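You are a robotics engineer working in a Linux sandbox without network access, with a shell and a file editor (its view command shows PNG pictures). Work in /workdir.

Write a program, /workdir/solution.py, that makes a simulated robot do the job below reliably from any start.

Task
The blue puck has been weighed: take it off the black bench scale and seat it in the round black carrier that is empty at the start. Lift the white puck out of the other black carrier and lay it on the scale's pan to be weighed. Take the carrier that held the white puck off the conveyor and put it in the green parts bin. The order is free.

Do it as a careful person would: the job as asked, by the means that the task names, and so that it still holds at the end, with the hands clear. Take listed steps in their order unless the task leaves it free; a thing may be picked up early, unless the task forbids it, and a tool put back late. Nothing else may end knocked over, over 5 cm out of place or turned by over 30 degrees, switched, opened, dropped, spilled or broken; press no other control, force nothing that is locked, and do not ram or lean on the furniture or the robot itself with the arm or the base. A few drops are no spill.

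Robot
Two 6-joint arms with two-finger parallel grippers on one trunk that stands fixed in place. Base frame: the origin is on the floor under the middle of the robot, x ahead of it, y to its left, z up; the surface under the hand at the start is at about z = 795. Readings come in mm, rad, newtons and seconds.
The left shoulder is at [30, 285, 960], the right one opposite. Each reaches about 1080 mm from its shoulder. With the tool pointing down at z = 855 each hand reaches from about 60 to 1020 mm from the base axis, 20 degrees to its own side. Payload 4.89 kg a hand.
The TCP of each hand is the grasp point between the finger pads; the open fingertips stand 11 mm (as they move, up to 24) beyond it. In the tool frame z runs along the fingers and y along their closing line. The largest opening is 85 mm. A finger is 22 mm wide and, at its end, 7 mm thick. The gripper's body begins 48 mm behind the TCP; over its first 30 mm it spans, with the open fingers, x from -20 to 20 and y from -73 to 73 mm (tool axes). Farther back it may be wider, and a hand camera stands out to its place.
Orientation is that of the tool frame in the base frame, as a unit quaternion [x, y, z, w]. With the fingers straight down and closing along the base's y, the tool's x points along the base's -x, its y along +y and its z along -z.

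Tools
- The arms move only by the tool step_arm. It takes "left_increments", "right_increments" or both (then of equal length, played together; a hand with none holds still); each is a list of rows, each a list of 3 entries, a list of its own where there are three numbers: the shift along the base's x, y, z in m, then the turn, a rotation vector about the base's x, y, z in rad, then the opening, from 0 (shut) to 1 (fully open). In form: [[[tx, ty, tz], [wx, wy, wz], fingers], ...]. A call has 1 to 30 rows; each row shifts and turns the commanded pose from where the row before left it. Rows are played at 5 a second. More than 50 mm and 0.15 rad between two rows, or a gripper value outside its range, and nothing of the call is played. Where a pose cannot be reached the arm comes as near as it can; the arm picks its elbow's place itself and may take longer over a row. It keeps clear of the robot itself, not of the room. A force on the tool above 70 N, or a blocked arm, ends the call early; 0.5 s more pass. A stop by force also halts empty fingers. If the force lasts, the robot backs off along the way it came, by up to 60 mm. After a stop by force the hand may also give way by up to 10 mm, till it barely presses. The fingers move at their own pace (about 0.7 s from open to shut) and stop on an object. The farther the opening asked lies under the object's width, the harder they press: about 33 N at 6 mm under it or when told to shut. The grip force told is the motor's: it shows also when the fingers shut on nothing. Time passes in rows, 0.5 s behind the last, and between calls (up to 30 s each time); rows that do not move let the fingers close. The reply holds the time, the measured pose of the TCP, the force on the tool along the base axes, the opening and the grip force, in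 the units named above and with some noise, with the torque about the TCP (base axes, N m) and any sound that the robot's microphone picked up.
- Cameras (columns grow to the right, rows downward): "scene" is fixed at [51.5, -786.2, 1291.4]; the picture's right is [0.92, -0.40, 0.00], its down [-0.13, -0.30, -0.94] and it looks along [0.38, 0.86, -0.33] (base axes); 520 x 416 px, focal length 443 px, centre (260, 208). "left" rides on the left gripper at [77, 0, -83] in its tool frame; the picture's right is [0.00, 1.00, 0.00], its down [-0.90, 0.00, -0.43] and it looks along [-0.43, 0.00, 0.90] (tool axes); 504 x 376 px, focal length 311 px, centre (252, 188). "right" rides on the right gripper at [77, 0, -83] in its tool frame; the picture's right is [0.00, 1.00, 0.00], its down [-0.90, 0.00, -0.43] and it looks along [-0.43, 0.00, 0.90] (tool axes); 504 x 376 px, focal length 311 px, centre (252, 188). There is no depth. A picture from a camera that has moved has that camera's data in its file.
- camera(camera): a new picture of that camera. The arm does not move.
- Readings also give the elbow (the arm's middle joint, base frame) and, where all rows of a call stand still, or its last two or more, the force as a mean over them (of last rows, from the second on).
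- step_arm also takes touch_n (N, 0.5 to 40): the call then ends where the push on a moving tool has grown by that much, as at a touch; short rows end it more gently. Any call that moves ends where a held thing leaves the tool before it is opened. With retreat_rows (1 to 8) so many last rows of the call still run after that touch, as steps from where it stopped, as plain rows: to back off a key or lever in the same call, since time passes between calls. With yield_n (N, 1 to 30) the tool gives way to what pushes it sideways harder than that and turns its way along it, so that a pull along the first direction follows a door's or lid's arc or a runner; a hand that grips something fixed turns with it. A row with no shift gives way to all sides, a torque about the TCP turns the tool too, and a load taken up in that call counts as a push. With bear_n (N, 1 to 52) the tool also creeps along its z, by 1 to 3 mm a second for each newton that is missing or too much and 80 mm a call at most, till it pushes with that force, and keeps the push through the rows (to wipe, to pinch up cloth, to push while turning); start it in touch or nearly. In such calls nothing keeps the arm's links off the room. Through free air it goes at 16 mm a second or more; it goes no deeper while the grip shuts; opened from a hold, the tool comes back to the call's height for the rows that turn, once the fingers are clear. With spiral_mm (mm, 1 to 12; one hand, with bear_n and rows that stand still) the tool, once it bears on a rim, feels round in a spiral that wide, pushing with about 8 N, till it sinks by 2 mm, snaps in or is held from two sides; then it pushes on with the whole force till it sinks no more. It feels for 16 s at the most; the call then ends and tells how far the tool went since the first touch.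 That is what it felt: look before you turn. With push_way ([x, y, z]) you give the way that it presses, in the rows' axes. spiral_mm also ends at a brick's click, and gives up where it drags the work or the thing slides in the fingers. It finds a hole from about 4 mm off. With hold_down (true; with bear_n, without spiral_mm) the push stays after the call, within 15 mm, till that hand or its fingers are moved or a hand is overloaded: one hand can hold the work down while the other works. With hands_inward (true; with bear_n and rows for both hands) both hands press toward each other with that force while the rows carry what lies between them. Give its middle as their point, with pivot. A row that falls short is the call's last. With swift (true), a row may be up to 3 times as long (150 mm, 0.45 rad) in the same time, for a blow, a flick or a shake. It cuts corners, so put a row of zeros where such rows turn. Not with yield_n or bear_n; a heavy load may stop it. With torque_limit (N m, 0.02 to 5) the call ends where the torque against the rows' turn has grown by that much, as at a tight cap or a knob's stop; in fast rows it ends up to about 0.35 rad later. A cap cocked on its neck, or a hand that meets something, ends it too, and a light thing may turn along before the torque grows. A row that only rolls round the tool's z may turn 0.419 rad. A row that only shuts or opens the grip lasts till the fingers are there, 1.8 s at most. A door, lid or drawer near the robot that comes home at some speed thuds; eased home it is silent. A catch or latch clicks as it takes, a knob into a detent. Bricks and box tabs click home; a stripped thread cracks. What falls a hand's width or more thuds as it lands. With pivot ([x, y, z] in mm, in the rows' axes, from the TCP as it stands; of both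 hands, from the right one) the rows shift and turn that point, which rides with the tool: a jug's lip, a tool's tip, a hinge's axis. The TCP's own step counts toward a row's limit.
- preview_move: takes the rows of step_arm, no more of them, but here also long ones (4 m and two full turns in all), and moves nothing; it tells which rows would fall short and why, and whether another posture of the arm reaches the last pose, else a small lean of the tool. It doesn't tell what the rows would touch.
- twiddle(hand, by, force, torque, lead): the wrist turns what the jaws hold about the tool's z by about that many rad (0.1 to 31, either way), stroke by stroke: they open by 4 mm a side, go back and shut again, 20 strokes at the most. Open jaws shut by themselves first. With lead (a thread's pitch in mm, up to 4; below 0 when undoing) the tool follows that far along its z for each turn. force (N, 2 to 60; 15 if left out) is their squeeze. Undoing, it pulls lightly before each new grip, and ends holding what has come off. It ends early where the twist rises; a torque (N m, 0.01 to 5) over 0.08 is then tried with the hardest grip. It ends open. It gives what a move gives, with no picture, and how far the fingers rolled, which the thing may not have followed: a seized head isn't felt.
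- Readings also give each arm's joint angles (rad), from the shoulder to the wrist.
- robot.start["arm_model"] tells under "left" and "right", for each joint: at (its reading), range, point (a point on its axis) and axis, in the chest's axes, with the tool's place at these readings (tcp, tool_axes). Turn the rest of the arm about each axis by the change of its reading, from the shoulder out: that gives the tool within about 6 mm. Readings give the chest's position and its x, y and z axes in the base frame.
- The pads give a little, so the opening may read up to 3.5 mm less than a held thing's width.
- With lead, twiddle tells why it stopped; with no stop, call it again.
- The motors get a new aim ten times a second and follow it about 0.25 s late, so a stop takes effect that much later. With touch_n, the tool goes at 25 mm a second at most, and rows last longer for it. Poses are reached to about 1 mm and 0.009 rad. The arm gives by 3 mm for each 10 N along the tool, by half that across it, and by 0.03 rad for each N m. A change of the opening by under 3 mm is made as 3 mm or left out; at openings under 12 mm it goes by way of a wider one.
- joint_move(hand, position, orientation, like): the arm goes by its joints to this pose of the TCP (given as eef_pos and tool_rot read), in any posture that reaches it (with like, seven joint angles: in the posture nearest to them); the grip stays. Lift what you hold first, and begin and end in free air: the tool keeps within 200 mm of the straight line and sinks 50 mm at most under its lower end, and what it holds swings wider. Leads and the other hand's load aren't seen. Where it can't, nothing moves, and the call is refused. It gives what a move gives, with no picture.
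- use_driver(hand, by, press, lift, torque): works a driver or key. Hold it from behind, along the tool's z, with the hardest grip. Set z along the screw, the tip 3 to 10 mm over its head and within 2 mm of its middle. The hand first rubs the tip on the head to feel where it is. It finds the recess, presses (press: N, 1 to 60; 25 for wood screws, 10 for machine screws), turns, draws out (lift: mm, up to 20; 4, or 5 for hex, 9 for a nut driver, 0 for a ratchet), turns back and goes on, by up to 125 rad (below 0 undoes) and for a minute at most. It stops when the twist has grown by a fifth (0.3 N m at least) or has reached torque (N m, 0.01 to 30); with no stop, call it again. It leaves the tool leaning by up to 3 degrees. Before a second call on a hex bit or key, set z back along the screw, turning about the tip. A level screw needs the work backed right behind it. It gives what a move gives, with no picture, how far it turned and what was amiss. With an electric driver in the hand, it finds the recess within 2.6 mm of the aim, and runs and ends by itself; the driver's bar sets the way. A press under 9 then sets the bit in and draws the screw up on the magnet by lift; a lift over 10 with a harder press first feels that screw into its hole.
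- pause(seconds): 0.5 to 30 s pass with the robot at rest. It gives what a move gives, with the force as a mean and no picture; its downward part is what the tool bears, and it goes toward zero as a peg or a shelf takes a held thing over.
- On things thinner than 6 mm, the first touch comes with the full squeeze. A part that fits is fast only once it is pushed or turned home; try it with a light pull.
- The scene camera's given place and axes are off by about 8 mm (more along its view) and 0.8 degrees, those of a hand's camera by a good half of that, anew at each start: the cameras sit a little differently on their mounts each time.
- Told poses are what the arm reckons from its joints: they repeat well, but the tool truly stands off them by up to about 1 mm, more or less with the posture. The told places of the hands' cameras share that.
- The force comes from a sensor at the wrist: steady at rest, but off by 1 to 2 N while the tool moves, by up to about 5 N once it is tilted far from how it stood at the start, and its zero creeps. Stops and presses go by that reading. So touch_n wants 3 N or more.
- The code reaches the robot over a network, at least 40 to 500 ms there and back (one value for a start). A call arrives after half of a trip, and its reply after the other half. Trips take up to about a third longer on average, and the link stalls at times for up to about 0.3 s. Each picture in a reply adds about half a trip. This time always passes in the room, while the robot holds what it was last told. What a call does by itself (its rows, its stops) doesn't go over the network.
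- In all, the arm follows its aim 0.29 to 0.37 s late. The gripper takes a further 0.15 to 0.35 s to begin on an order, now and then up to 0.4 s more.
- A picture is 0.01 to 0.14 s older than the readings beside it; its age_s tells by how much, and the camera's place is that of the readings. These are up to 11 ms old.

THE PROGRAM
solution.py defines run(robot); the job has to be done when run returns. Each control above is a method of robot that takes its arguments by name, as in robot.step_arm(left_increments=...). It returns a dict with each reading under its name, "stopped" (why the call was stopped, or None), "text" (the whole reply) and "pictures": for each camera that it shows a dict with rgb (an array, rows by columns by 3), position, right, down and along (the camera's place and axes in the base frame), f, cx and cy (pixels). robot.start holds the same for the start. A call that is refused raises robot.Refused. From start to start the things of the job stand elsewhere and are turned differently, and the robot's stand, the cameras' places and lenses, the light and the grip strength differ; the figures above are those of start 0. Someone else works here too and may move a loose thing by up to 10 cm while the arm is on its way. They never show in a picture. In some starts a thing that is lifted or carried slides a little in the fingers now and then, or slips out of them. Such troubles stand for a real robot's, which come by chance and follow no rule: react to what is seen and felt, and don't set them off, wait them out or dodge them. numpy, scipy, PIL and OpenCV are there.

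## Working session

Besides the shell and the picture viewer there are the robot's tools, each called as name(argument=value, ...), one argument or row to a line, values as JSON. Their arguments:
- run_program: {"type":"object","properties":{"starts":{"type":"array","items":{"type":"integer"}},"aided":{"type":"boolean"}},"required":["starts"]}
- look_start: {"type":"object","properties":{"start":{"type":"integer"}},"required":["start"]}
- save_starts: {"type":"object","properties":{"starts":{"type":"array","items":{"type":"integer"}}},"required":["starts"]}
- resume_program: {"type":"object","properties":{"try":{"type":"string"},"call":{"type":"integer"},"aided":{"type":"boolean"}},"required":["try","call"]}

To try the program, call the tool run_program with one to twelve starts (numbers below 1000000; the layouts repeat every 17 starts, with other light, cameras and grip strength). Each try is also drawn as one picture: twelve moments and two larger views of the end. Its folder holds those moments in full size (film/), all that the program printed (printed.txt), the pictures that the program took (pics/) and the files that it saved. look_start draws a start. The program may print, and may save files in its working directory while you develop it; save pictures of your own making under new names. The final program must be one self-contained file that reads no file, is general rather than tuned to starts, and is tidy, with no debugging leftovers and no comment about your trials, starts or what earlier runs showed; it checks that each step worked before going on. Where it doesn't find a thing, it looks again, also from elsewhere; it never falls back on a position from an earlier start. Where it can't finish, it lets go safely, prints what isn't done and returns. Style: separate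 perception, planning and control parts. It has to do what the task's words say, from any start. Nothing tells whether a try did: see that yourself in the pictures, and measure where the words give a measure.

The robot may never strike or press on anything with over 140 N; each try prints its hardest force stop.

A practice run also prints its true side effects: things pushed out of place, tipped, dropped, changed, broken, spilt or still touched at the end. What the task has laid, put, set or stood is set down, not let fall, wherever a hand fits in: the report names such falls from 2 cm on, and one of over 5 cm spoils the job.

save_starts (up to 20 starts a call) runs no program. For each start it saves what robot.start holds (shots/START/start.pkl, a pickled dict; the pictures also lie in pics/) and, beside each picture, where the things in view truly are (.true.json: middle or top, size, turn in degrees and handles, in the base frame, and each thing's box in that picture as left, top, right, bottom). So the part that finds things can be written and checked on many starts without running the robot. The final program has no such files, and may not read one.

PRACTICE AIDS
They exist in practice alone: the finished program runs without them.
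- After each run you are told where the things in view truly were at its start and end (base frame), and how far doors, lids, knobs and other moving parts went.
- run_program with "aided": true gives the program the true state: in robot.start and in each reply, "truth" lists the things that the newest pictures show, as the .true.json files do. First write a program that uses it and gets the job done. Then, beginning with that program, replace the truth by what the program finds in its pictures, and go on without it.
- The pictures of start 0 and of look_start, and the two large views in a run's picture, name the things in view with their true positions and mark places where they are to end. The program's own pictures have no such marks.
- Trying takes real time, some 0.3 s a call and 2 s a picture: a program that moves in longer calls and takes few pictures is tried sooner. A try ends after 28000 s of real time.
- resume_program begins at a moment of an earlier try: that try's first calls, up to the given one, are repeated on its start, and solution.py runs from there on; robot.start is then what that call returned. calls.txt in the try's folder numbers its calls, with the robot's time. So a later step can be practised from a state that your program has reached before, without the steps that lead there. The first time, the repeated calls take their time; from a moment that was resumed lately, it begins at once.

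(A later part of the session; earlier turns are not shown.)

```bash
cd /workdir; cat src/2_room.py src/3_planning.py
```

```text
# ---- What is known of the room --------------------------------------------------------

BLUE, WHITE, SEAT, SPARE = "blue puck", "white puck", "carrier on the table", "conveyor's carrier"
SCALE, BIN = "scale", "bin"
KINDS = {BLUE: BLUE_PUCK, WHITE: WHITE_PUCK, SEAT: CARRIER, SPARE: CARRIER}


class Room:
    """Where each thing was last seen: a Disc for pucks and carriers, a frame for scale and bin."""

    def __init__(self):
        self.things = {}
        self.conveyor = None

    def place_of(self, name):
        thing = self.things[name]
        return thing.top if name in KINDS else thing.origin + UP * (60 if name == BIN else SCALE_HEIGHT)

    def spot(self, view, name):
        """Look for a thing in a picture and note it; returns whether it was found."""
        if name == SCALE:
            found = find_scale(view)
        elif name == BIN:
            found = find_bin(view, self.things.get(BIN))
        else:
            found = self.spot_disc(view, name)
        if found is not None:
            self.things[name] = found
            if name == WHITE and self.conveyor is None:
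                self.note_conveyor()
        return found is not None

    def spot_disc(self, view, name):
        if name in self.things:
            disc = self.things[name]
            if name == SEAT:
                level = replace(disc, centre=np.array([*disc.centre[:2], TABLE_Z + CARRIER.height / 2]), normal=UP)
                disc = fit_disc(view, level, slack=9, height_slack=0.1)
            else:
                disc = fit_lying(view, disc, slack=9)
            if is_convincing(view, disc, least_shown=0.3) and self.may_be(name, disc):
                return disc
        on_bench, on_belt = (TABLE_Z, TABLE_Z + 25), (BELT_Z, BELT_Z + 12)
        levels = [on_bench, on_belt] if name in (WHITE, SPARE) else [on_bench]
        discs = [disc for level in levels for disc in find_discs(view, KINDS[name], *level)
                 if self.may_be(name, disc)]
        return max(discs, key=lambda disc: disc.support, default=None)

    def may_be(self, name, disc):
        if name == SPARE and SEAT in self.things:
            if flat_distance(disc.centre, self.things[SEAT].centre) < CARRIER.radius:
                return False
        if self.conveyor is None:
            return name != WHITE or disc.lowest > BELT_Z - 30
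        depth = self.conveyor.to_inner(disc.centre)[0]
        return depth < -40 if disc.lowest < BELT_Z - 60 else depth > -140

    def note_conveyor(self):
        """The white puck starts at the conveyor's stopping place, in its carrier."""
        x, y, _ = self.things[WHITE].centre
        self.conveyor = on_table(x, y, 0.0)
        self.things[SPARE] = Disc(CARRIER, np.array([x, y, BELT_Z + CARRIER.height / 2]), UP)

    def note_fall(self, name, disc):
        """Expect a disc that was dropped to lie on what was under it."""
        over_belt = self.conveyor is not None and self.conveyor.to_inner(disc.centre)[0] > -110
        z = (BELT_Z if over_belt else TABLE_Z) + disc.kind.height / 2
        self.things[name] = Disc(disc.kind, np.array([*disc.centre[:2], z]), UP)

    def obstacles(self, without=()):
        blocks = [Block(on_table(0, 0, 0), ((-2000, 2000), (-2000, 2000), (-100, 0)))]
        if self.conveyor is not None:
            blocks += [Block(self.conveyor, (xs, ys, (0, top - TABLE_Z))) for xs, ys, top in CONVEYOR_PARTS]
        return blocks + self.loose_things(without)

    def loose_things(self, without=()):
        things = [self.things[name] for name in KINDS if name in self.things and name not in without]
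        if BIN in self.things:
            things += [Block(self.things[BIN], slab) for slab in bin_slabs()]
        if SCALE in self.things:
            x, y = SCALE_LENGTH / 2, SCALE_WIDTH / 2
            things.append(Block(self.things[SCALE], ((-x, x), (-y, y), (0, SCALE_HEIGHT))))
        return things

    def pan_middle(self):
        return self.things[SCALE].to_outer([PAN_OFFSET, 0, SCALE_HEIGHT])

    def lies_on_pan(self, puck):
        offset = (puck.centre - self.pan_middle()) @ self.things[SCALE].axes
        return (abs(offset[:2]).max() < PAN_HALF_WIDTH - puck.kind.radius - 8 and puck.tilt < 0.08
                and abs(offset[2] - puck.kind.height / 2) < 6)

    def lies_in_bin(self, disc):
        inner = self.things[BIN].to_inner(disc.centre)
        return bool(np.all(abs(inner[:2]) < [BIN_LENGTH / 2, BIN_WIDTH / 2]) and inner[2] < BIN_FRONT_HEIGHT)


def is_seated(view, puck, carrier):
    """Whether the puck lies level on the floor of the carrier's recess."""
    puck = fit_disc(view, replace(puck, sunk=RECESS_DEPTH), slack=3, tilt_slack=0.05)
    view.hide_disc(puck)
    carrier = fit_disc(view, carrier, slack=4, height_slack=0.1)
    rise = puck.top[2] - puck.kind.height - (carrier.top[2] - RECESS_DEPTH)
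    return carrier.support > 0.6 and flat_distance(puck.centre, carrier.centre) < 2.5 and rise < 2.0


# ======================================================================================
# Planning
# ======================================================================================

HOVER = 34.0             # height over a grasp or a setting place from which the last look is taken
ROUTE_MARGIN, END_MARGIN = 20.0, 5.0
FINGERTIP_RISE = 6.5     # fingertips end this far above a puck's foot, clear of a carrier's rim
PINCH_OPENING, PINCH_RADIUS, RIM_WIDTH = 25.0, 44.0, 12.0
YAWS = np.radians(np.arange(-135, 136, 15))
LEANS = np.radians([0, 12, 20, 30, -15, -30])


def tool_axes(yaw, lean=0.0):
    """Fingers down and closing level; they lean toward the heading yaw, the camera is behind."""
    return turn(UP * yaw) @ turn([0, -lean, 0]) @ np.diag([-1.0, 1.0, -1.0])


def tool_yaw(pose):
    return float(np.arctan2(-pose.axes[0, 1], pose.axes[1, 1]))


def sweep(start, goal, step=np.inf, turn_step=np.inf, least_count=1):
    """Poses along the straight way to the goal; the wrist does not turn through its far side."""
    yaws = tool_yaw(start), tool_yaw(goal)
    first, last = (turn(-UP * yaw) @ pose.axes for yaw, pose in zip(yaws, (start, goal)))
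    tipping, shift = turn_vector(last @ first.T), goal.origin - start.origin
    angle = np.hypot(yaws[1] - yaws[0], np.linalg.norm(tipping))
    count = int(np.ceil(max(np.linalg.norm(shift) / step, angle / turn_step, least_count)))
    return [Pose(start.origin + share * shift,
                 turn(UP * np.interp(share, (0, 1), yaws)) @ turn(share * tipping) @ first)
            for share in np.arange(1, count + 1) / count]


@lru_cache(maxsize=None)
def hand_points(opening):
    """Points that fill the hand, in the tool frame; all but the pads are made a little larger."""
    half, tip = opening / 2, fingertip_reach(opening)
    knuckle = max(66, half + 35)
    boxes = [((-22, 22), (-knuckle, knuckle), (-85, -45)),       # knuckles
             ((-40, 40), (-40, 40), (-142, -78)),                # body
             ((-50, 50), (-50, 50), (-200, -138)),               # wrist
             ((40, 97), (-17, 17), (-116, -78)),                 # camera
             ((-59, -35), (-24, 24), (-122, -79))]               # connector
    for side in (-1, 1):
        boxes += [((-PAD_HALF_WIDTH, PAD_HALF_WIDTH), side * np.array([half, half + PAD_THICKNESS]), (tip - 15, tip)),
                  ((-12, 12), side * np.array([half, half + 15]), (tip - 35, tip - 13)),
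                  ((-18, 18), side * np.array([half, half + 32]), (-45, tip - 37))]
    return np.vstack([box_corners(*(np.linspace(a, b, int(abs(b - a) // 18) + 2) for a, b in box))
                      for box in boxes])


def body_points(opening, load=None):
    """The hand's points together with those of the disc that it holds."""
    points = [hand_points(round(opening))]
    if load is not None:
        points += [load.circle(load.kind.radius * share, side * load.kind.height / 2, 24)
                   for share in (1, 0.5) for side in (-1, 1)]
    return np.vstack(points)


def clearances(poses, body, obstacles):
    """For each pose and obstacle, the least distance between the body and the obstacle."""
    points = np.array([pose.to_outer(body) for pose in poses])
    return np.column_stack([obstacle.distance(points).min(axis=1) for obstacle in obstacles])


def rank_poses(options, body, obstacles):
    """Of (pose, cost) options, the poses that touch nothing; cheap and roomy ones first."""
    poses, costs = zip(*options)
    gaps = clearances(poses, body, obstacles)
    costs = np.array(costs) + np.sum(np.clip(1 - gaps / 12, 0, None) ** 2, axis=1) * 4
    return [poses[i] for i in np.argsort(costs, kind="stable") if gaps[i].min() > -1.0]


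class Terrain:
    """A floor plan of how high the obstacles stand, as they are and widened by the route margins."""
    CELL, CORNER, SIZE = 2.5, np.array([-400.0, -1200.0]), 960

    def __init__(self, obstacles):
        plan = np.zeros((self.SIZE, self.SIZE), np.float32)
        for corners in sorted((thing.corners for thing in obstacles), key=lambda points: points[:, 2].max()):
            cv2.fillConvexPoly(plan, cv2.convexHull(self.cells(corners)), corners[:, 2].max())
        sizes = [2 * round(margin / self.CELL) + 1 for margin in (0, END_MARGIN, ROUTE_MARGIN)]
        self.plans = np.array([cv2.dilate(plan, cv2.getStructuringElement(cv2.MORPH_ELLIPSE, (size, size)))
                               for size in sizes])

    def cells(self, points):
        return np.round((points[..., :2] - self.CORNER) / self.CELL).astype(np.int32)

    def height(self, points, plan=0):
        cells = np.clip(self.cells(points), 0, self.SIZE - 1)
        return self.plans[plan, cells[..., 1], cells[..., 0]]

    def safe_heights(self, places, poses, body):
        """For rows of places, the lowest heights at which the body passes, turned as in the poses.

        Close to the first and the last pose it may pass nearer to things, since it has to be there.
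        """
        offsets = np.array([body @ pose.axes.T for pose in poses], np.float32)
        from_ends = np.minimum(*(np.linalg.norm((places - poses[i].origin)[..., :2], axis=-1) for i in (0, -1)))
        ground = self.height(places[..., None, :] + offsets, np.where(from_ends < 30, 1, 2)[..., None])
        return np.max(ground - offsets[..., 2], axis=-1) + ROUTE_MARGIN


def plan_route(start, goal, body, terrain):
    """Waypoints for an empty hand that rise no higher than the things on the way demand."""
    poses = [start, *sweep(start, goal, 15, 0.15)]
    z = terrain.safe_heights(np.array([pose.origin for pose in poses]), poses, body).max()
    z = max(z, min(start.origin[2], goal.origin[2]))
    return [pose.at_height(z) for pose in (start, goal) if pose.origin[2] < z] + [goal]


def plan_carries(start, goal, body, load, terrain, loose_things):
    """A few routes for a held disc, with one bend and as low as may be; the safest first.

    A route is the safer the less far the disc would fall from it, above all near other things.
    """
    leg, steps = 20, np.arange(-210, 211, 30)
    poses = [start, *sweep(start, goal, least_count=2 * leg)]
    bends = poses[leg].origin + np.vstack([np.zeros(3), box_corners(steps, steps, [0])])
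    places = np.hstack([np.linspace(start.origin, bends, leg, endpoint=False, axis=1),
                        np.linspace(bends, goal.origin, leg + 1, axis=1)])
    rises = np.ceil((terrain.safe_heights(places, poses, body) - goal.origin[2] - 3) / 6) * 6
    rises[:, -1] = np.maximum(rises[:, -1], 0)
    rises[:, 0] = np.maximum(rises[:, 0], min(start.origin[2] - goal.origin[2], 0))
    rises = np.minimum(np.maximum.accumulate(rises, 1), np.maximum.accumulate(rises[:, ::-1], 1)[:, ::-1])
    routes = np.repeat(places, 2, axis=1)
    routes[:, 1:-1, 2] = goal.origin[2] + np.repeat(np.maximum(rises[:, :-1], rises[:, 1:]), 2, axis=1)

    centres = (routes[:, :-1] + routes[:, 1:]) / 2 + poses[leg].axes @ load.centre
    falls = centres[..., 2] - load.kind.height / 2 - terrain.height(centres)
    gaps = np.min([thing.distance(centres * [1, 1, 0] + UP * TABLE_Z) for thing in loose_things], axis=0)
    risks = 25 + falls + 10 * np.clip(1 - gaps / 60, 0, 1) * np.maximum(falls - 30, 0)
    costs = np.sum(risks * np.linalg.norm(np.diff(routes, axis=1), axis=-1), axis=1)

    def corners(route):
        at_step = abs(np.diff(route[:, 2])) > 0.5
        return [Pose(route[i], poses[i // 2].axes) for i in range(1, len(route) - 1)
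                if at_step[i - 1] or at_step[i] or i == 2 * leg] + [goal]

    return [corners(route) for route in routes[[*np.argsort(costs)[:2], 0]]]


def look_pose(target, distance, mount, axes):
    """The tool pose that shows the target in the upper part of the picture, clear of the fingers."""
    return Pose(target - axes @ mount.to_outer(distance * unit(np.array([0, -0.19, 1]))), axes)


def look_poses(target, distance, mount):
    """(pose, cost) options for looking at the target."""
    turns = product(np.radians([0, 45, -45, 90, -90]), np.radians([0, 12, 25, -15]))
    return [(look_pose(target, distance, mount, tool_axes(*angles)), order) for order, angles in enumerate(turns)]


def puck_grasps(puck):
    """(pose, cost) options for taking a puck across its diameter."""
    frame = Pose(puck.top - puck.normal * puck.kind.height, turn_between(UP, puck.normal))
    options = []
    for yaw, lean in product(YAWS, LEANS):
        axes = tool_axes(yaw, lean)
        tip = heading(yaw) * 5 * np.tan(lean) + UP * (FINGERTIP_RISE + 10 * abs(np.sin(lean)))
        tcp = tip - axes[:, 2] * fingertip_reach(2 * puck.kind.radius)
        options.append((frame @ Pose(tcp, axes), abs(yaw) + 0.8 * abs(lean)))
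    return options


def rim_pinches(carrier):
    """(pose, cost) options for taking a carrier by its rim, one fingertip on the recess floor."""
    frame = Pose(carrier.top - carrier.normal * RECESS_DEPTH, turn_between(UP, carrier.normal))
    options = []
    for yaw, lean, side in product(YAWS, LEANS, (1, -1)):
        axes = tool_axes(yaw, lean)
        tip = side * PINCH_RADIUS * axes[:, 1] + (UP * 9 - heading(yaw) * 9 * np.sign(lean)) * abs(np.sin(lean))
        tcp = tip - axes[:, 2] * fingertip_reach(PINCH_OPENING)
        options.append((frame @ Pose(tcp, axes), 0.2 * abs(yaw) + 0.5 * side * axes[0, 1] + 5 * abs(lean)))
    return options


def setting_pose(load, foot, yaw, tipping=(0.0, 0.0)):
    """The tool pose at which the held disc rests over foot, level but for the tipping."""
    axes = turn(UP * yaw) @ turn([*tipping, 0]) @ turn_between(tool_axes(0) @ load.normal, UP) @ tool_axes(0)
    held = load.carried_by(Pose(np.zeros(3), axes))
    return Pose(foot - [held.centre[0], held.centre[1], held.lowest], axes)


def level_settings(load, foot, present_yaw):
    """(pose, cost) options for setting the held disc down level."""
    return [(setting_pose(load, foot, yaw), abs(yaw - present_yaw) + 0.5 * abs(yaw))
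            for yaw in (present_yaw, *YAWS)]


def bin_settings(load, bin_frame, present_yaw):
    """(pose, cost) options in the bin; tipping the carrier lifts the camera over the wall."""
    yaws = (bin_frame.yaw + np.arange(4) * np.pi / 2 + np.pi) % (2 * np.pi) - np.pi
    far_edge_down = -np.sign(load.centre[1])
    options = []
    for yaw, along, pitch, roll in product(yaws[abs(yaws) < YAWS[-1] + 0.1], (-30, -15, 0, 15, 30),
                                           np.radians([0, 5, 9, 13]), np.radians([0, 4, 8])):
        pose = setting_pose(load, bin_frame.to_outer([along, 0, BIN_FLOOR]), yaw, (far_edge_down * pitch, roll))
        options.append((pose, 0.1 * abs(yaw - present_yaw) + 0.1 * abs(yaw) + 3 * pitch + 4 * roll))
    return options


def table_settings(load, present, obstacles):
    """(pose, cost) options for putting the held disc aside on the table, between known things."""
    feet = box_corners(np.arange(340, 640, 40), np.arange(-360, 360, 40), [TABLE_Z])
    room = np.min([obstacle.distance(feet + UP * 10) for obstacle in obstacles[1:]], axis=0)
    return [(setting_pose(load, foot, 0.0), flat_distance(foot, present.origin) / 100)
            for foot in feet[room > min(load.kind.radius + 25, room.max() - 1)]]
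```

```bash
cd /workdir; cat src/4_control.py src/5_job.py
```

```text
# ======================================================================================
# Control
# ======================================================================================

FREE_STEP, CARRY_STEP, FEEL_STEP = 45.0, 30.0, 3.0      # mm a row
TOUCH_FORCE = 4.0


class Setback(Exception):
    """Something did not go as planned; the step may be tried again."""


class Slipped(Setback):
    """The held thing has left the fingers."""


class Arm:
    """One arm, with its gripper and camera. load is the held disc, in the tool frame."""

    def __init__(self, robot, name):
        self.robot, self.name = robot, name
        self.side = 1 if name == "left" else -1
        self.load, self.load_name, self.load_width = None, None, 0.0
        self.opening_asked = FULL_OPENING
        self.take_readings(robot.start)
        picture = robot.start["pictures"][name]
        self.mount = self.told_mount = self.pose.inverse() @ camera_pose(picture)
        self.calibration_views = [View(picture, self.pose, self.told_mount, self.opening)]

    def take_readings(self, reply):
        self.pose = Pose(np.array(reply[f"{self.name}_eef_pos"], float),
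                         Rotation.from_quat(reply[f"{self.name}_tool_rot"]).as_matrix())
        self.opening = float(reply[f"{self.name}_opening"])

    def body(self):
        return body_points(self.opening, self.load)

    def rows(self, waypoints, step, turn_step):
        poses = [self.pose]
        for waypoint in waypoints:
            poses += sweep(poses[-1], waypoint, step, turn_step)
        return [[((b.origin - a.origin) / 1000).tolist(), turn_vector(b.axes @ a.axes.T).tolist(),
                 self.opening_asked / FULL_OPENING] for a, b in zip(poses, poses[1:])]

    def reaches(self, waypoints):
        try:
            reply = self.robot.preview_move(**{f"{self.name}_increments": self.rows(waypoints, 150, 0.6)})
        except self.robot.Refused:
            return False
        return "every row is in reach" in reply["text"]

    def play(self, rows, **options):
        """Play rows and return why they were stopped, if they were."""
        for first in range(0, len(rows), 30):
            try:
                reply = self.robot.step_arm(**{f"{self.name}_increments": rows[first:first + 30]}, **options)
            except self.robot.Refused as refusal:
                raise Setback(f"a move was refused: {refusal}") from refusal
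            self.take_readings(reply)
            stopped = reply["stopped"] or ""
            if self.load is not None and ("left the tool" in stopped or self.opening < self.load_width - 5):
                raise Slipped(f"the {self.load_name} slipped out of the fingers")
            if stopped:
                break
        return stopped

    def move(self, *waypoints, step=None):
        step = step or (FREE_STEP if self.load is None else CARRY_STEP)
        stopped = self.play(self.rows(waypoints, step, 0.12))
        if stopped or np.linalg.norm(self.pose.origin - waypoints[-1].origin) > 15:
            raise Setback(f"the {self.name} hand did not arrive: {stopped or 'out of reach'}")

    def feel(self, goal, step=FEEL_STEP):
        """Move slowly toward the goal until something is touched; returns whether it was."""
        return bool(self.play(self.rows([goal], step, 0.05), touch_n=TOUCH_FORCE))

    def set_opening(self, opening):
        self.opening_asked = min(opening, FULL_OPENING)
        self.play(self.rows([self.pose], FREE_STEP, 0.12))

    def grip(self, name, disc, width):
        """Shut the fingers on a disc and check that they hold something of its width."""
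        self.set_opening(0.0)
        if abs(self.opening - width) > 4.5:
            raise Setback(f"the fingers missed the {name}")
        self.load, self.load_name, self.load_width = disc.carried_by(self.pose.inverse()), name, self.opening

    def let_go(self, opening):
        """Open the fingers; returns the disc that they held, in the base frame."""
        disc, self.load = self.load.carried_by(self.pose), None
        self.set_opening(opening)
        return disc

    def look(self):
        """A new view. The first ones also calibrate the camera; a held disc is measured anew."""
        picture = self.robot.camera(camera=self.name)["pictures"][self.name]
        self.pose = camera_pose(picture) @ self.told_mount.inverse()
        if len(self.calibration_views) < 3 and self.opening > FULL_OPENING - 1:
            views = self.calibration_views
            views.append(View(picture, self.pose, self.told_mount, self.opening))
            self.mount = calibrate_mount(views[-1], np.mean([view.brightness for view in views], axis=0))
        view = View(picture, self.pose, self.mount, self.opening)
        if self.load is not None:
            held = fit_held(view, self.load.carried_by(self.pose))
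            if held is not None:
                self.load = held.carried_by(self.pose.inverse())
            view.hide_disc(self.load.carried_by(self.pose))
        return view


# ======================================================================================
# The job
# ======================================================================================

ROUNDS, ATTEMPTS, APPROACHES = 3, 8, 5
FAR_LOOK, BELT_LOOK = 480.0, 380.0
CLOSE_LOOK = {BLUE: 250.0, WHITE: 290.0, SEAT: 250.0, SPARE: 290.0, SCALE: 380.0, BIN: 430.0}
BENCH_PLACES = [np.array([x, y, TABLE_Z]) for x, y in
                [(470, -220), (430, 270), (620, 50), (280, -280), (620, -400), (620, 400), (280, 50),
                 (300, 480), (450, -620)]]
BELT_PLACES = [np.array([x, y, BELT_Z]) for x, y in [(830, 160), (830, -120), (830, 420)]]


class Missing(Setback):
    """A thing was not found anywhere."""


class Job:
    def __init__(self, robot):
        self.robot = robot
        self.left, self.right = Arm(robot, "left"), Arm(robot, "right")
        self.room = Room()
        self.parked = set()
        self.fallen = set()
        self.picks = 0

    # ---- Getting about ----------------------------------------------------------------

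    def other(self, arm):
        return self.right if arm is self.left else self.left

    def arms_for(self, name, place):
        """Both arms, first the one that suits this thing at this place."""
        boundary = 130 if name in (BLUE, SEAT) else -200
        return (self.left, self.right) if place[1] > boundary else (self.right, self.left)

    def travel(self, arm, poses, hover=np.zeros(3)):
        """Go to hover off the first pose that is in reach; returns that pose, or None."""
        without = [] if arm.load is None else [arm.load_name]
        terrain, body = Terrain(self.room.obstacles(without)), arm.body()
        for pose in islice(poses, 16):
            goal = pose.shifted(hover)
            if arm.load is None:
                routes = [plan_route(arm.pose, goal, body, terrain)]
            else:
                routes = plan_carries(arm.pose, goal, body, arm.load, terrain, self.room.loose_things(without))
            for route in routes:
                if arm.reaches(route + [pose]):
                    self.parked.discard(arm)
                    arm.move(*route)
                    return pose
        return None

    def use(self, arm):
        self.park(self.other(arm))
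        return arm

    def park(self, arm):
        """Take the arm to its own side, with its camera on the scale."""
        if arm not in self.parked and SCALE in self.room.things:
            poses = [look_pose(self.room.place_of(SCALE), distance, arm.mount, tool_axes(-arm.side * yaw, lean))
                     for distance, yaw, lean in product((600, 520), (1.57, 1.1), (0.5, 0.35))]
            if self.travel(arm, poses) is not None:
                self.parked.add(arm)

    # ---- Looking ----------------------------------------------------------------------

    def look_at(self, name, target, distance):
        """A view of the place where a thing may be, or None if no hand gets there."""
        for arm in self.arms_for(name, target):
            poses = rank_poses(look_poses(target, distance, arm.mount), body_points(FULL_OPENING),
                               self.room.obstacles())
            if self.travel(self.use(arm), poses) is not None:
                if arm.opening_asked < FULL_OPENING:
                    arm.set_opening(FULL_OPENING)
                return arm.look()
        return None

    def locate(self, name):
        """Find a thing, first where it is expected; returns a close view of it."""
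        room, close = self.room, CLOSE_LOOK[name]
        places = BENCH_PLACES + (BELT_PLACES if name in (WHITE, SPARE) else [])
        looks = []
        if name in room.things:
            expected = room.place_of(name)
            places = sorted(places, key=lambda place: np.linalg.norm(place - expected))
            looks = [(expected, close), (expected, FAR_LOOK)]
        elif name == WHITE:
            places = BELT_PLACES
        looks += [(place, FAR_LOOK if place[2] < BELT_Z else BELT_LOOK) for place in places]
        for target, distance in looks:
            for _ in range(3):
                view = self.look_at(name, target, distance)
                if view is None or not room.spot(view, name):
                    break
                if distance == close and flat_distance(room.place_of(name), target) < 45:
                    return view
                target, distance = room.place_of(name), close
        raise Missing(f"the {name} is nowhere to be seen")

    def survey(self):
        """Get to know where everything stands, from afar where that is enough."""
        for place, names in zip(BENCH_PLACES, [(BLUE, SEAT, SCALE), (BIN,)]):
            view = self.look_at(names[0], place, FAR_LOOK)
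            for name in names if view else ():
                self.room.spot(view, name)
        for name in (SCALE, BIN, WHITE, SEAT):
            if name == BIN or name not in self.room.things:
                self.locate(name)

    # ---- Picking up and setting down --------------------------------------------------

    def hover_to_pick(self, name):
        """Bring a hand over the disc; returns the arm and its grasp."""
        disc = self.room.things[name]
        options, opening = (rim_pinches(disc), PINCH_OPENING) if name == SPARE else (puck_grasps(disc), FULL_OPENING)
        grasps = rank_poses(options, body_points(opening), self.room.obstacles(without=[name]))
        for arm in self.arms_for(name, disc.centre):
            if arm.opening_asked != opening:
                arm.set_opening(opening)
            grasp = self.travel(self.use(arm), grasps, HOVER * disc.normal)
            if grasp is not None:
                return arm, grasp
        raise Setback(f"no hand can get at the {name}")

    def approach(self, name):
        """Hover over a disc until two looks agree on its place; returns the arm and its grasp."""
        confirmed = False
        for _ in range(APPROACHES):
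            expected = self.room.things[name]
            arm, grasp = self.hover_to_pick(name)
            if self.room.spot(arm.look(), name) or confirmed:
                if self.room.things[name].is_near(expected):
                    return arm, grasp.shifted(self.room.things[name].centre - expected.centre)
            else:
                self.locate(name)
                confirmed = self.room.things[name].is_near(expected)
        raise Setback(f"the {name} does not stay where it was seen")

    def pick(self, name):
        """Take a disc up; returns the arm that holds it."""
        arm, grasp = self.approach(name)
        disc = self.room.things[name]
        self.picks += 1
        arm.move(grasp.shifted(HOVER * disc.normal))
        arm.feel(grasp.shifted(-4 * disc.normal) if name == SPARE else grasp)
        if (arm.pose.origin - grasp.origin) @ disc.normal > 2.5:
            raise Setback(f"the fingers met something on their way down to the {name}")
        if name == SPARE:
            arm.move(arm.pose.shifted(0.5 * UP))
        arm.grip(name, disc, RIM_WIDTH if name == SPARE else 2 * disc.kind.radius)
        arm.move(arm.pose.shifted(ROUTE_MARGIN * UP), step=10)
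        return arm

    def hover_to_set(self, arm, options, height):
        """Bring the held disc over the best of these setting poses; returns that pose."""
        obstacles = self.room.obstacles(without=[arm.load_name] + [SEAT] * (arm.load_name == BLUE))
        opening = FULL_OPENING if arm.load.kind is not CARRIER else PINCH_OPENING
        body = np.vstack([arm.body(), body_points(opening)])
        ranked = rank_poses([(pose.shifted(2 * UP), cost) for pose, cost in options], body, obstacles)
        pose = self.travel(arm, [pose.shifted(-2 * UP) for pose in ranked], height * UP)
        if pose is None:
            raise Setback(f"there is no room to set the {arm.load_name} down")
        return pose

    def set_down(self, arm, pose):
        """Lower the held disc until it rests at about this pose, and let go.

        A carrier that is held by its rim may turn in the fingers before it pushes back.
        """
        touched = arm.feel(pose.shifted(-9 * UP), step=5)
        if not (touched or arm.load.kind is CARRIER) or arm.pose.origin[2] > pose.origin[2] + 15:
            raise Setback(f"the {arm.load_name} did not come to rest where it should")
        self.release(arm)

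    def release(self, arm):
        name = arm.load_name
        self.room.things[name] = arm.let_go(PINCH_OPENING if name == SPARE else FULL_OPENING)
        self.fallen.discard(name)
        arm.move(arm.pose.shifted(HOVER * UP), step=15)

    def put_aside(self, arm):
        """Set the held disc down on a free part of the table, or else on what is under it."""
        try:
            options = table_settings(arm.load, arm.pose, self.room.obstacles(without=[arm.load_name]))
            self.set_down(arm, self.hover_to_set(arm, options, ROUTE_MARGIN))
        except Slipped:
            raise
        except Setback:
            arm.feel(arm.pose.shifted((TABLE_Z - 9 - arm.load.carried_by(arm.pose).lowest) * UP), step=5)
            self.release(arm)

    def recover(self, setback):
        """After a setback, leave both hands empty."""
        print(f"Setback: {setback}.")
        for arm in (self.left, self.right):
            try:
                if arm.load is not None and not isinstance(setback, Slipped):
                    self.put_aside(arm)
                elif arm.load is not None:
                    self.fallen.add(arm.load_name)
                    self.room.note_fall(arm.load_name, arm.let_go(arm.load_width + 9))
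                    self.robot.pause(seconds=1.0)
                elif arm.opening_asked == 0:
                    arm.set_opening(arm.opening + 14)
            except Slipped as slip:
                self.recover(slip)
            except Setback as trouble:
                print(f"Setback: {trouble}.")

    # ---- The three steps, each with its check -----------------------------------------

    def blue_is_seated(self):
        self.locate(SEAT)
        view = self.locate(BLUE)
        puck, seat = self.room.things[BLUE], self.room.things[SEAT]
        return (flat_distance(puck.centre, seat.centre) < 20 and is_seated(view, puck, seat)
                and BLUE not in self.fallen)

    def seat_blue(self):
        room = self.room
        arm = self.pick(BLUE)
        for _ in range(APPROACHES):
            expected = room.things[SEAT]
            options = level_settings(arm.load, expected.top - RECESS_DEPTH * UP, tool_yaw(arm.pose))
            self.hover_to_set(arm, options, HOVER)
            if not room.spot(arm.look(), SEAT):
                raise Setback(f"the {SEAT} is not where it was")
            if room.things[SEAT].is_near(expected) and self.lower_into_seat(arm):
                return self.release(arm)
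        raise Setback(f"the {BLUE} does not go into the carrier")

    def lower_into_seat(self, arm):
        floor = np.array([*self.room.things[SEAT].centre[:2], TABLE_Z + CARRIER.height - RECESS_DEPTH])
        seated = setting_pose(arm.load, floor, tool_yaw(arm.pose))
        over_rim = seated.shifted((RECESS_DEPTH + 4) * UP)
        if not arm.feel(over_rim, step=5) and flat_distance(arm.pose.origin, over_rim.origin) > 0.3:
            arm.move(over_rim)
        return arm.feel(seated.shifted(-5 * UP)) and arm.pose.origin[2] < seated.origin[2] + 2.2

    def white_is_on_pan(self):
        self.locate(WHITE)
        if self.room.things[WHITE].lowest > BELT_Z - 30:
            return False
        self.locate(SCALE)
        return self.room.lies_on_pan(self.room.things[WHITE]) and WHITE not in self.fallen

    def lay_white(self):
        room = self.room
        if BLUE in room.things and flat_distance(room.things[BLUE].centre, room.pan_middle()) < 100:
            raise Missing("the pan is not free")
        arm = self.pick(WHITE)
        for _ in range(APPROACHES):
            expected = room.pan_middle()
            pose = self.hover_to_set(arm, level_settings(arm.load, expected, tool_yaw(arm.pose)), ROUTE_MARGIN)
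            room.spot(self.other(arm).look(), SCALE)
            if flat_distance(room.pan_middle(), expected) < 14:
                arm.look()
                return self.set_down(arm, setting_pose(arm.load, expected, tool_yaw(pose)))
        raise Setback(f"the {SCALE} does not stay where it was seen")

    def spare_is_in_bin(self):
        try:
            self.locate(SPARE)
        except Missing:
            if shows_black_in_bin(self.locate(BIN), self.room.things[BIN]):
                return True
            raise
        if self.room.things[SPARE].lowest > BELT_Z - 30:
            return False
        self.locate(BIN)
        return self.room.lies_in_bin(self.room.things[SPARE])

    def bin_spare(self):
        room = self.room
        arm = self.pick(SPARE)
        for _ in range(APPROACHES):
            expected, load = room.things[BIN], arm.load
            pose = self.hover_to_set(arm, bin_settings(load, expected, tool_yaw(arm.pose)), BIN_HEIGHT + ROUTE_MARGIN)
            if not room.spot(arm.look(), BIN):
                raise Setback(f"the {BIN} is not where it was")
            ends = [[BIN_LENGTH / 2, 0, 0], [-BIN_LENGTH / 2, 0, 0]]
            if abs(room.things[BIN].to_outer(ends) - expected.to_outer(ends)).max() < 6 and arm.load.is_near(load):
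                return self.set_down(arm, pose)
        raise Setback(f"the {BIN} does not stay where it was seen")

    # ---- The whole --------------------------------------------------------------------

    def see_through(self, check, act):
        """Act until the check holds; returns whether it does."""
        for attempt in range(ATTEMPTS + 1):
            try:
                if check():
                    return True
                if attempt < ATTEMPTS:
                    act()
            except Setback as setback:
                self.recover(setback)
                if isinstance(setback, Missing):
                    break
        return False

    def work(self):
        """Do the steps, then go over them again until a round needs no work. Returns what is undone."""
        steps = {"seating the blue puck in the carrier": (self.blue_is_seated, self.seat_blue),
                 "laying the white puck on the scale's pan": (self.white_is_on_pan, self.lay_white),
                 "putting the conveyor's carrier in the bin": (self.spare_is_in_bin, self.bin_spare)}
        undone = list(steps)
        try:
            self.survey()
            for _ in range(ROUNDS):
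                picks = self.picks
                undone = [title for title, step in steps.items() if not self.see_through(*step)]
                if self.picks == picks:
                    break
            for arm in (self.left, self.right):
                self.park(arm)
        except Setback as setback:
            self.recover(setback)
        return undone


def run(robot):
    undone = Job(robot).work()
    print("Not done: " + "; ".join(undone) + "." if undone else "All three steps are done.")
```

```bash
cd /workdir; sed -n 140,170p src/1_perception.py | head -0; sed -n 88,118p src/1_perception.py; cat dev/wrap.py dev/collect.py dev/sum.py dev/lg.py dev/res.sh dev/vp.py dev/reg.py; ls runs | tail -20; du -sh runs; df -h . | tail -1
```

```text
    def from_above(self, channel, z, cell):
        """The channel's slopes redrawn on the level plane at z, and each cell's place."""
        rows, columns = self.hidden.shape
        corners = self.onto_level([[0, 0], [columns, 0], [0, rows], [columns, rows]], z)
        low, high = corners.min(axis=0), corners.max(axis=0)
        xs, ys = np.meshgrid(np.arange(low[0], high[0], cell), np.arange(low[1], high[1], cell))
        places = np.stack([xs, ys, np.full_like(xs, z)], axis=-1)
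        pixels = self.project(places)
        blur = 0.4 * cell * self.focal / (self.camera.origin[2] - z)
        image = sample(cv2.GaussianBlur(getattr(self, channel), (0, 0), blur), pixels)
        shown = cv2.erode(self.shows(pixels).astype(np.uint8), np.ones((3, 3), np.uint8))
        return soft_slopes(image, blur=0.8) * shown[..., None], places


def sample(image, pixels):
    grid = np.asarray(pixels, np.float32).reshape(len(pixels), -1, 2)
    values = cv2.remap(image, grid, None, cv2.INTER_LINEAR, borderMode=cv2.BORDER_REPLICATE)
    return values.reshape(np.shape(pixels)[:-1])


def soft_slopes(image, blur):
    """The image's gradient, with all clear edges brought to about the same strength."""
    image = cv2.GaussianBlur(image, (0, 0), blur)
    slopes = np.stack([cv2.Sobel(image, -1, 1, 0), cv2.Sobel(image, -1, 0, 1)], axis=-1) / 8
    return slopes / (np.linalg.norm(slopes, axis=-1, keepdims=True) + 2.0)


def edge_slopes(image, pixels, normals, reach):
    """How steeply the image falls along each normal, at half-pixel offsets within reach."""
    offsets = np.arange(-reach - 1, reach + 1.01, 0.5)


# ---- development wrapper ----
import pickle as _pk, time as _tm, traceback as _tb, sys as _sys
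_log = open('log.txt', 'w')
def _L(*a): _log.write(' '.join(str(x) for x in a) + '\n'); _log.flush()
_print = print
def print(*a): _print(*a); _L('PRINT', *a)
def _r(x, n=0): return np.round(x, n).tolist() if n else np.round(x).astype(int).tolist()
def _d(t):
    if t is None: return None
    if isinstance(t, Disc): return f'{_r(t.centre,1)} tilt {np.degrees(t.tilt):.0f} sup {t.support:.2f}'
    return f'{_r(t.origin,1)} yaw {np.degrees(t.yaw):.1f}'
class _Proxy:
    def __init__(s, r): s._r = r; s.start = r.start; s.Refused = r.Refused; s.n = 0; s.calls = 0; s.truth = []; s.t = 0
    def resumed(s):
        s.start = dict(s._r.pause(seconds=0.5)); s.start['pictures'] = {h: s._r.camera(camera=h)['pictures'][h] for h in ('left', 'right')}; return s
    def __getattr__(s, name):
        f = getattr(s._r, name)
        def g(**k):
            s.calls += 1
            try: rep = f(**k)
            except Exception as e: _L(s.calls, name, 'EXC', e); raise
            s.t = rep.get('time', s.t)
            h = 'left' if 'left_increments' in k else 'right'
            if name == 'camera':
                s.truth = rep.get('truth', [])
            elif name == 'preview_move':
                if 'every row is in reach' not in rep['text']: _L(s.calls, 'preview', h, rep['text'][:150].replace('\n', ' '))
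            elif name == 'step_arm':
                for h in ('left', 'right'):
                    if h + '_increments' not in k: continue
                    R = Rotation.from_quat(rep[h + '_tool_rot']).as_matrix()
                    _L(s.calls, f't{s.t}', h, len(k[h + '_increments']), {a: b for a, b in k.items() if 'incr' not in a} or '', rep[h + '_eef_pos'], 'yaw', _r(np.degrees(tool_yaw(Pose(0, R)))), 'tip', _r(np.degrees(np.arccos(min(1, -R[2, 2])))), 'F', rep[h + '_wrist_force'], 'o', rep[h + '_opening'], (rep['stopped'] or '')[:80])
            else: _L(s.calls, name, k, (rep.get('stopped') or '')[:80])
            return rep
        return g
_look = Arm.look
def _look2(s):
    v = _look(s); P = s.robot
    _pk.dump(dict(picture=v.picture, tool=(v.tool.origin, v.tool.axes), mount=(s.mount.origin, s.mount.axes), opening=v.opening, truth=P.truth, hand=s.name, hidden=np.packbits(v.hidden)), open(f'v{P.n:03d}.pkl', 'wb'))
    _L(P.calls, 'PIC', P.n, s.name, _r(s.pose.origin, 1), ('held ' + _d(s.load)) if s.load is not None else '', '|', ' '.join(f"{t['name'].replace('puck carrier','K').replace('parts bin','bin').replace('bench scale','S')}{_r(t.get('centre', t.get('top')))}{t.get('tilt') or ''}" for t in P.truth if t['name'] in ('puck', 'puck carrier', 'carrier', 'parts bin', 'bench scale')))
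    P.n += 1
    return v
Arm.look = _look2
_spot = Room.spot
def _spot2(s, v, name):
    t = _tm.process_time(); ok = _spot(s, v, name); _L('   spot', name, _d(s.things[name]) if ok else None, f'{_tm.process_time()-t:.1f}s'); return ok
Room.spot = _spot2
_run = run
def run(robot):
    try: _run(_Proxy(robot))
    except Exception: print(_tb.format_exc()[-900:])

# ---- data collection with truth ----
def run(robot):
  try:
    P = _Proxy(robot); job = Job(P); room = job.room
    job.survey(); job.locate(BLUE)
    real = Room.spot
    def spot(s, v, name):
        old = s.things.get(name); ok = real(s, v, name)
        if name in (WHITE, SPARE, BLUE):
            T = [t for t in P.truth if t['name'] == ('puck carrier' if name == SPARE else 'puck') and 'centre' in t]
            T = [t for t in T if flat_distance(np.array(t['centre']), old.centre) < 150]
            if not T: return ok
            t = min(T, key=lambda t: np.linalg.norm(np.array(t['centre']) - old.centre)); c = np.array([*t['centre'][:2], np.mean(t['foot_top_z'])])
            if not ok or np.linalg.norm(s.things[name].centre - c) > 5:
                _L('   TRUTH USED', name, c); s.things[name] = Disc(old.kind, c, UP)
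            return True
        return ok
    Room.spot = spot
    def shift(name, rel, z):
        for k in range(3):
            try:
                job.locate(name); arm = job.pick(name)
                foot = np.array([*room.conveyor.to_outer([*rel, 0])[:2], z])
                opts = level_settings(arm.load, foot, tool_yaw(arm.pose))
                job.set_down(arm, job.hover_to_set(arm, opts, 20))
                for d in (480, 380):
                    v = job.look_at(name, foot + [20, -50, 0], d)
                    if v: room.spot(v, name)
                return
            except Setback as s: job.recover(s)
    job.see_through(job.blue_is_seated, job.seat_blue)
    for rel, z in (((-50, 100), 945), ((-60, -200), 945), ((-178, -40), 795), ((-178, -120), 795), ((-370, -249), 813)): shift(WHITE, rel, z)
    for rel, z in (((-90, -10), 945), ((-178, -30), 795), ((-255, -249), 813), ((-178, -130), 795)): shift(SPARE, rel, z)
    job.locate(SPARE); job.pick(SPARE)
  except Exception: print(_tb.format_exc()[-900:])
import sys,glob,re
for d in sorted(glob.glob('/workdir/runs/'+sys.argv[1]+'_*')):
    L=open(d+'/log.txt').read().split('\n'); print('==',d.split('/')[-1],len(L))
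    for i,l in enumerate(L):
        if l.startswith('PRINT') or 'EXC' in l or 'left the tool' in l or (l.startswith('   spot') and 'None' in l) or ('stopped' in l and 'changed by' not in l): print('  ',i,re.sub(r'\.0\b','',l)[:150])
import sys,re
L=open('/workdir/runs/'+sys.argv[1]+'/log.txt').read().split('\n')
for i in range(int(sys.argv[2]),min(len(L),int(sys.argv[3]))):
    l=re.sub(r'\.0\b','',L[i]).replace(', ',',').replace("{'touch_n': 4}",'T').replace('the force on the tool changed by as much as was a','touch')
    l=re.sub(r'stopped in row (\d+) \(\w+ hand\):',r'@\1',l); l=re.sub(r' (S|bin|carrier)\[[^]]*\]','',l) if len(sys.argv)<5 else l
    print(i,l[:190])
#!/bin/sh
# res.sh Wx Wy < body : dev build whose run resumes with a known conveyor anchor; body uses job, room
cd /workdir; ./build.sh dev >/dev/null
printf '\n\ndef run(robot):\n  try:\n    job = Job(_Proxy(robot).resumed()); room = job.room; room.conveyor = on_table(%s, %s, 0)\n' $1 $2 >> solution.py
sed 's/^/    /' >> solution.py
printf '  except Exception: print(_tb.format_exc()[-900:])\n' >> solution.py
python3 -m py_compile solution.py
from lib import *
def V(run,n,keep=False):
    r=pickle.load(open(f'/workdir/runs/{run}/v{n:03d}.pkl','rb')); v=S.View(r['picture'],S.Pose(*r['tool']),S.Pose(*r['mount']),r['opening'])
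    if keep: v.hidden=np.unpackbits(r['hidden']).reshape(v.hidden.shape)
    return v,r
if __name__=='__main__':
    ims=[]
    for a in sys.argv[1:]:
        run,ns=a.split(':')
        for n in ns.split(','):
            v,r=V(run,int(n)); im=v.picture['rgb'][:,:,::-1].copy(); cv2.putText(im,f'{run} {n}',(5,18),0,0.5,(0,255,255),2); ims.append(im)
    sheet(ims,min(3,len(ims)) if len(ims)!=4 else 2)
"""regression of find_discs / refit / fit_held on logged pictures with truth: reg.py PATTERN"""
from vp import *
import time,re
from multiprocessing import Pool
cv2.setNumThreads(1)
def kinds(T,r):
    out=[]
    for t in T:
        if t['name'] not in('puck','puck carrier') or 'centre' not in t: continue
        c=np.array(t['centre'],float); c[2]=np.mean(t['foot_top_z']); out.append((t['name'],c,t.get('tilt') or 0))
    return out
def one(f):
    run,n=f.split('/')[-2],int(f[-7:-4]); v,r=V(run,n,keep=True)
    if not r['truth']: return None
    T=kinds(r['truth'],r); tcp=v.tool.origin; msgs=[]; errs=[]; D=[]
    held=[t for t in T if np.linalg.norm(t[1]-tcp)<(25 if t[0]=='puck' else 60) and r['opening']<80]
    T=[t for t in T if not any(t is h for h in held)]
    D=[d for k in (S.BLUE_PUCK,S.WHITE_PUCK,S.CARRIER) for d in S.find_discs(v,k,795,820)+(S.find_discs(v,k,945,957) if k is not S.BLUE_PUCK else []) if d.centre[0]<1050]
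    used=set()
    for nm,c,tilt in T:
        k=S.CARRIER if nm!='puck' else S.BLUE_PUCK
        vis=S.disc_outline(v,S.Disc(k,c,S.UP))[2].sum()/72
        ds=[i for i,d in enumerate(D) if (d.kind is S.CARRIER)==(nm!='puck') and np.linalg.norm(d.centre-c)<25]
        used|=set(ds); dist=np.linalg.norm(c-v.camera.origin)
        covered=nm!='puck' and any(t[0]=='puck' and np.linalg.norm(t[1]-c)<30 for t in T)
        if ds: errs.append((dist,*(D[ds[0]].centre-c),np.degrees(D[ds[0]].tilt)-tilt,D[ds[0]].support))
        elif vis>0.7 and dist<520 and not covered and -v.tool.axes[2,2]>0.9: msgs.append(f'miss {nm} {c.round()} t{tilt} vis {vis:.2f} d{dist:.0f}')
    for i,d in enumerate(D):
        if i not in used: msgs.append(f'FALSE {d.kind.name} {d.centre.round()} {d.support:.2f} tilt {d.tilt:.2f}')
    return f'{run}:{n}',msgs,errs,draw(v,D,f'{run}:{n}') if msgs else None
if __name__=='__main__':
    fs=[f for p in sys.argv[1:] for f in sorted(glob.glob(f'/workdir/runs/{p}/v*.pkl'))]
    R=[r for r in Pool(2).map(one,fs) if r]; ims=[]
    for f,msgs,errs,im in R:
        if msgs: print(len(ims),f,msgs); ims.append(im)
    E=np.array([e for r in R for e in r[2]]); print(len(R),len(E))
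    for lo,hi in ((0,190),(190,320),(320,520),(520,900)):
        e=E[(E[:,0]>lo)&(E[:,0]<hi)]
        if len(e): print(lo,hi,len(e),e[:,1:].mean(0).round(2),e[:,1:].std(0).round(2),abs(e[:,1:]).max(0).round(1))
    pickle.dump(ims,open('ims.pkl','wb'))
008_start0
008_start1
008_start3
008_start5
008_start6
008_start7
008_start8
008_start9
009_start3
010_start3
011_start0
012_start6
013_start1
014_start0
015_start0
016_start3
017_start3
018_start10
018_start4
018_start7
885M	runs
/dev/vda        252G  2.3G   79G   3% /
```

```bash
cd /workdir; python3 dev/sum.py 018 | awk '{k=$0; sub(/^ *[0-9]+ /,"",k); c[k]++; if (c[k]<=3) print}' | head -70; grep -n "TRUTH USED" runs/018_*/log.txt | head -40
```

```text
== 018_start10 10525
   39    spot carrier on the table None 0.1s
   40 PRINT Setback: the carrier on the table is not where it was.
   113 PRINT Setback: the left hand did not arrive: out of reach.
   146    spot white puck None 0.9s
   189 PRINT Setback: no hand can get at the white puck.
   222    spot white puck None 1.1s
   265 PRINT Setback: no hand can get at the white puck.
   298    spot white puck None 1.1s
   341 PRINT Setback: no hand can get at the white puck.
   374    spot white puck None 0.9s
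   450    spot white puck None 1.2s
   526    spot white puck None 1.0s
   602    spot white puck None 1.0s
   678    spot white puck None 1.0s
   754    spot white puck None 1.2s
   830    spot white puck None 1.2s
   906    spot white puck None 1.1s
   1018    spot conveyor's carrier None 0.9s
   1132    spot conveyor's carrier None 1.1s
   1374    spot conveyor's carrier None 0.5s
   1427    spot conveyor's carrier None 0.8s
   1496    spot conveyor's carrier None 0.7s
   1589    spot conveyor's carrier None 0.5s
   1642    spot conveyor's carrier None 0.7s
   1685 PRINT Setback: the conveyor's carrier is nowhere to be seen.
   1754    spot conveyor's carrier None 1.2s
   1868    spot conveyor's carrier None 0.9s
   2110    spot conveyor's carrier None 0.5s
   2163    spot conveyor's carrier None 0.8s
   2232    spot conveyor's carrier None 0.9s
   2325    spot conveyor's carrier None 0.6s
   2421 PRINT Setback: the conveyor's carrier is nowhere to be seen.
   2490    spot conveyor's carrier None 1.3s
   2604    spot conveyor's carrier None 1.2s
   2968    spot conveyor's carrier None 0.6s
   3061    spot conveyor's carrier None 0.8s
   3114    spot conveyor's carrier None 0.7s
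   3157 PRINT Setback: the conveyor's carrier is nowhere to be seen.
   3635    spot conveyor's carrier None 0.6s
   4076    spot conveyor's carrier None 1.2s
   5434    spot conveyor's carrier None 1.3s
   5548    spot conveyor's carrier None 1.0s
   6283    spot conveyor's carrier None 1.3s
   6905    spot conveyor's carrier None 1.1s
   7641    spot conveyor's carrier None 1.0s
   8050    spot conveyor's carrier None 1.0s
   9113    spot conveyor's carrier None 1.1s
   10516 PRINT Traceback (most recent call last):
== 018_start4 304
   196 PRINT Setback: the fingers met something on their way down to the conveyor's carrier.
   207 PRINT Setback: the fingers met something on their way down to the conveyor's carrier.
   218 PRINT Setback: the fingers met something on their way down to the conveyor's carrier.
   295 PRINT Traceback (most recent call last):
== 018_start7 318
   115 118 t125.3 left 15  [769.5, 46.5, 987.4] yaw 0 tip 0 F [-1.5, 0.1, 1.4] o 0 stopped in row 4 (left hand): the held thing left the tool; the commanded 
   116 PRINT Setback: the white puck slipped out of the fingers.
   130 133 t147.6 left 17  [670.6, 172.6, 835.8] yaw 0 tip 0 F [0.4, 0.6, 0.5] o 64.1 stopped in row 17 (left hand): the held thing left the tool; the comman
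   131 PRINT Setback: the white puck slipped out of the fingers.
   226    spot conveyor's carrier None 0.4s
   231 PRINT Setback: no hand can get at the conveyor's carrier.
   239 PRINT Setback: no hand can get at the conveyor's carrier.
   247 PRINT Setback: no hand can get at the conveyor's carrier.
   299    spot conveyor's carrier None 0.4s
   303 PRINT Traceback (most recent call last):
runs/018_start10/log.txt:148:   TRUTH USED white puck [788.  -86.  954.5]
runs/018_start10/log.txt:224:   TRUTH USED white puck [788.  -86.  954.5]
runs/018_start10/log.txt:300:   TRUTH USED white puck [788.  -86.  954.5]
runs/018_start10/log.txt:376:   TRUTH USED white puck [788.  -86.  954.5]
runs/018_start10/log.txt:452:   TRUTH USED white puck [788.  -86.  954.5]
runs/018_start10/log.txt:528:   TRUTH USED white puck [788.  -86.  954.5]
runs/018_start10/log.txt:604:   TRUTH USED white puck [788.  -86.  954.5]
runs/018_start10/log.txt:680:   TRUTH USED white puck [788.  -86.  954.5]
runs/018_start10/log.txt:756:   TRUTH USED white puck [788.  -86.  954.5]
runs/018_start10/log.txt:832:   TRUTH USED white puck [788.  -86.  954.5]
runs/018_start10/log.txt:908:   TRUTH USED white puck [788.  -86.  954.5]
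runs/018_start10/log.txt:1020:   TRUTH USED conveyor's carrier [846.  114.  951.5]
runs/018_start10/log.txt:1134:   TRUTH USED conveyor's carrier [846.  114.  951.5]
runs/018_start10/log.txt:1203:   TRUTH USED conveyor's carrier [846.  114.  951.5]
runs/018_start10/log.txt:1376:   TRUTH USED conveyor's carrier [846.  114.  951.5]
runs/018_start10/log.txt:1429:   TRUTH USED conveyor's carrier [846.  114.  951.5]
runs/018_start10/log.txt:1498:   TRUTH USED conveyor's carrier [846.  114.  951.5]
runs/018_start10/log.txt:1591:   TRUTH USED conveyor's carrier [846.  114.  951.5]
runs/018_start10/log.txt:1644:   TRUTH USED conveyor's carrier [846.  114.  951.5]
runs/018_start10/log.txt:1756:   TRUTH USED conveyor's carrier [846.  114.  951.5]
runs/018_start10/log.txt:1870:   TRUTH USED conveyor's carrier [846.  114.  951.5]
runs/018_start10/log.txt:1939:   TRUTH USED conveyor's carrier [846.  114.  951.5]
runs/018_start10/log.txt:2112:   TRUTH USED conveyor's carrier [846.  114.  951.5]
runs/018_start10/log.txt:2165:   TRUTH USED conveyor's carrier [846.  114.  951.5]
runs/018_start10/log.txt:2234:   TRUTH USED conveyor's carrier [846.  114.  951.5]
runs/018_start10/log.txt:2327:   TRUTH USED conveyor's carrier [846.  114.  951.5]
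runs/018_start10/log.txt:2380:   TRUTH USED conveyor's carrier [846.  114.  951.5]
runs/018_start10/log.txt:2492:   TRUTH USED conveyor's carrier [846.  114.  951.5]
runs/018_start10/log.txt:2606:   TRUTH USED conveyor's carrier [846.  114.  951.5]
runs/018_start10/log.txt:2675:   TRUTH USED conveyor's carrier [846.  114.  951.5]
runs/018_start10/log.txt:2848:   TRUTH USED conveyor's carrier [846.  114.  951.5]
runs/018_start10/log.txt:2901:   TRUTH USED conveyor's carrier [846.  114.  951.5]
runs/018_start10/log.txt:2970:   TRUTH USED conveyor's carrier [846.  114.  951.5]
runs/018_start10/log.txt:3063:   TRUTH USED conveyor's carrier [846.  114.  951.5]
runs/018_start10/log.txt:3116:   TRUTH USED conveyor's carrier [846.  114.  951.5]
runs/018_start10/log.txt:3228:   TRUTH USED conveyor's carrier [846.  114.  951.5]
runs/018_start10/log.txt:3342:   TRUTH USED conveyor's carrier [846.  114.  951.5]
runs/018_start10/log.txt:3411:   TRUTH USED conveyor's carrier [846.  114.  951.5]
runs/018_start10/log.txt:3584:   TRUTH USED conveyor's carrier [846.  114.  951.5]
runs/018_start10/log.txt:3637:   TRUTH USED conveyor's carrier [846.  114.  951.5]
```

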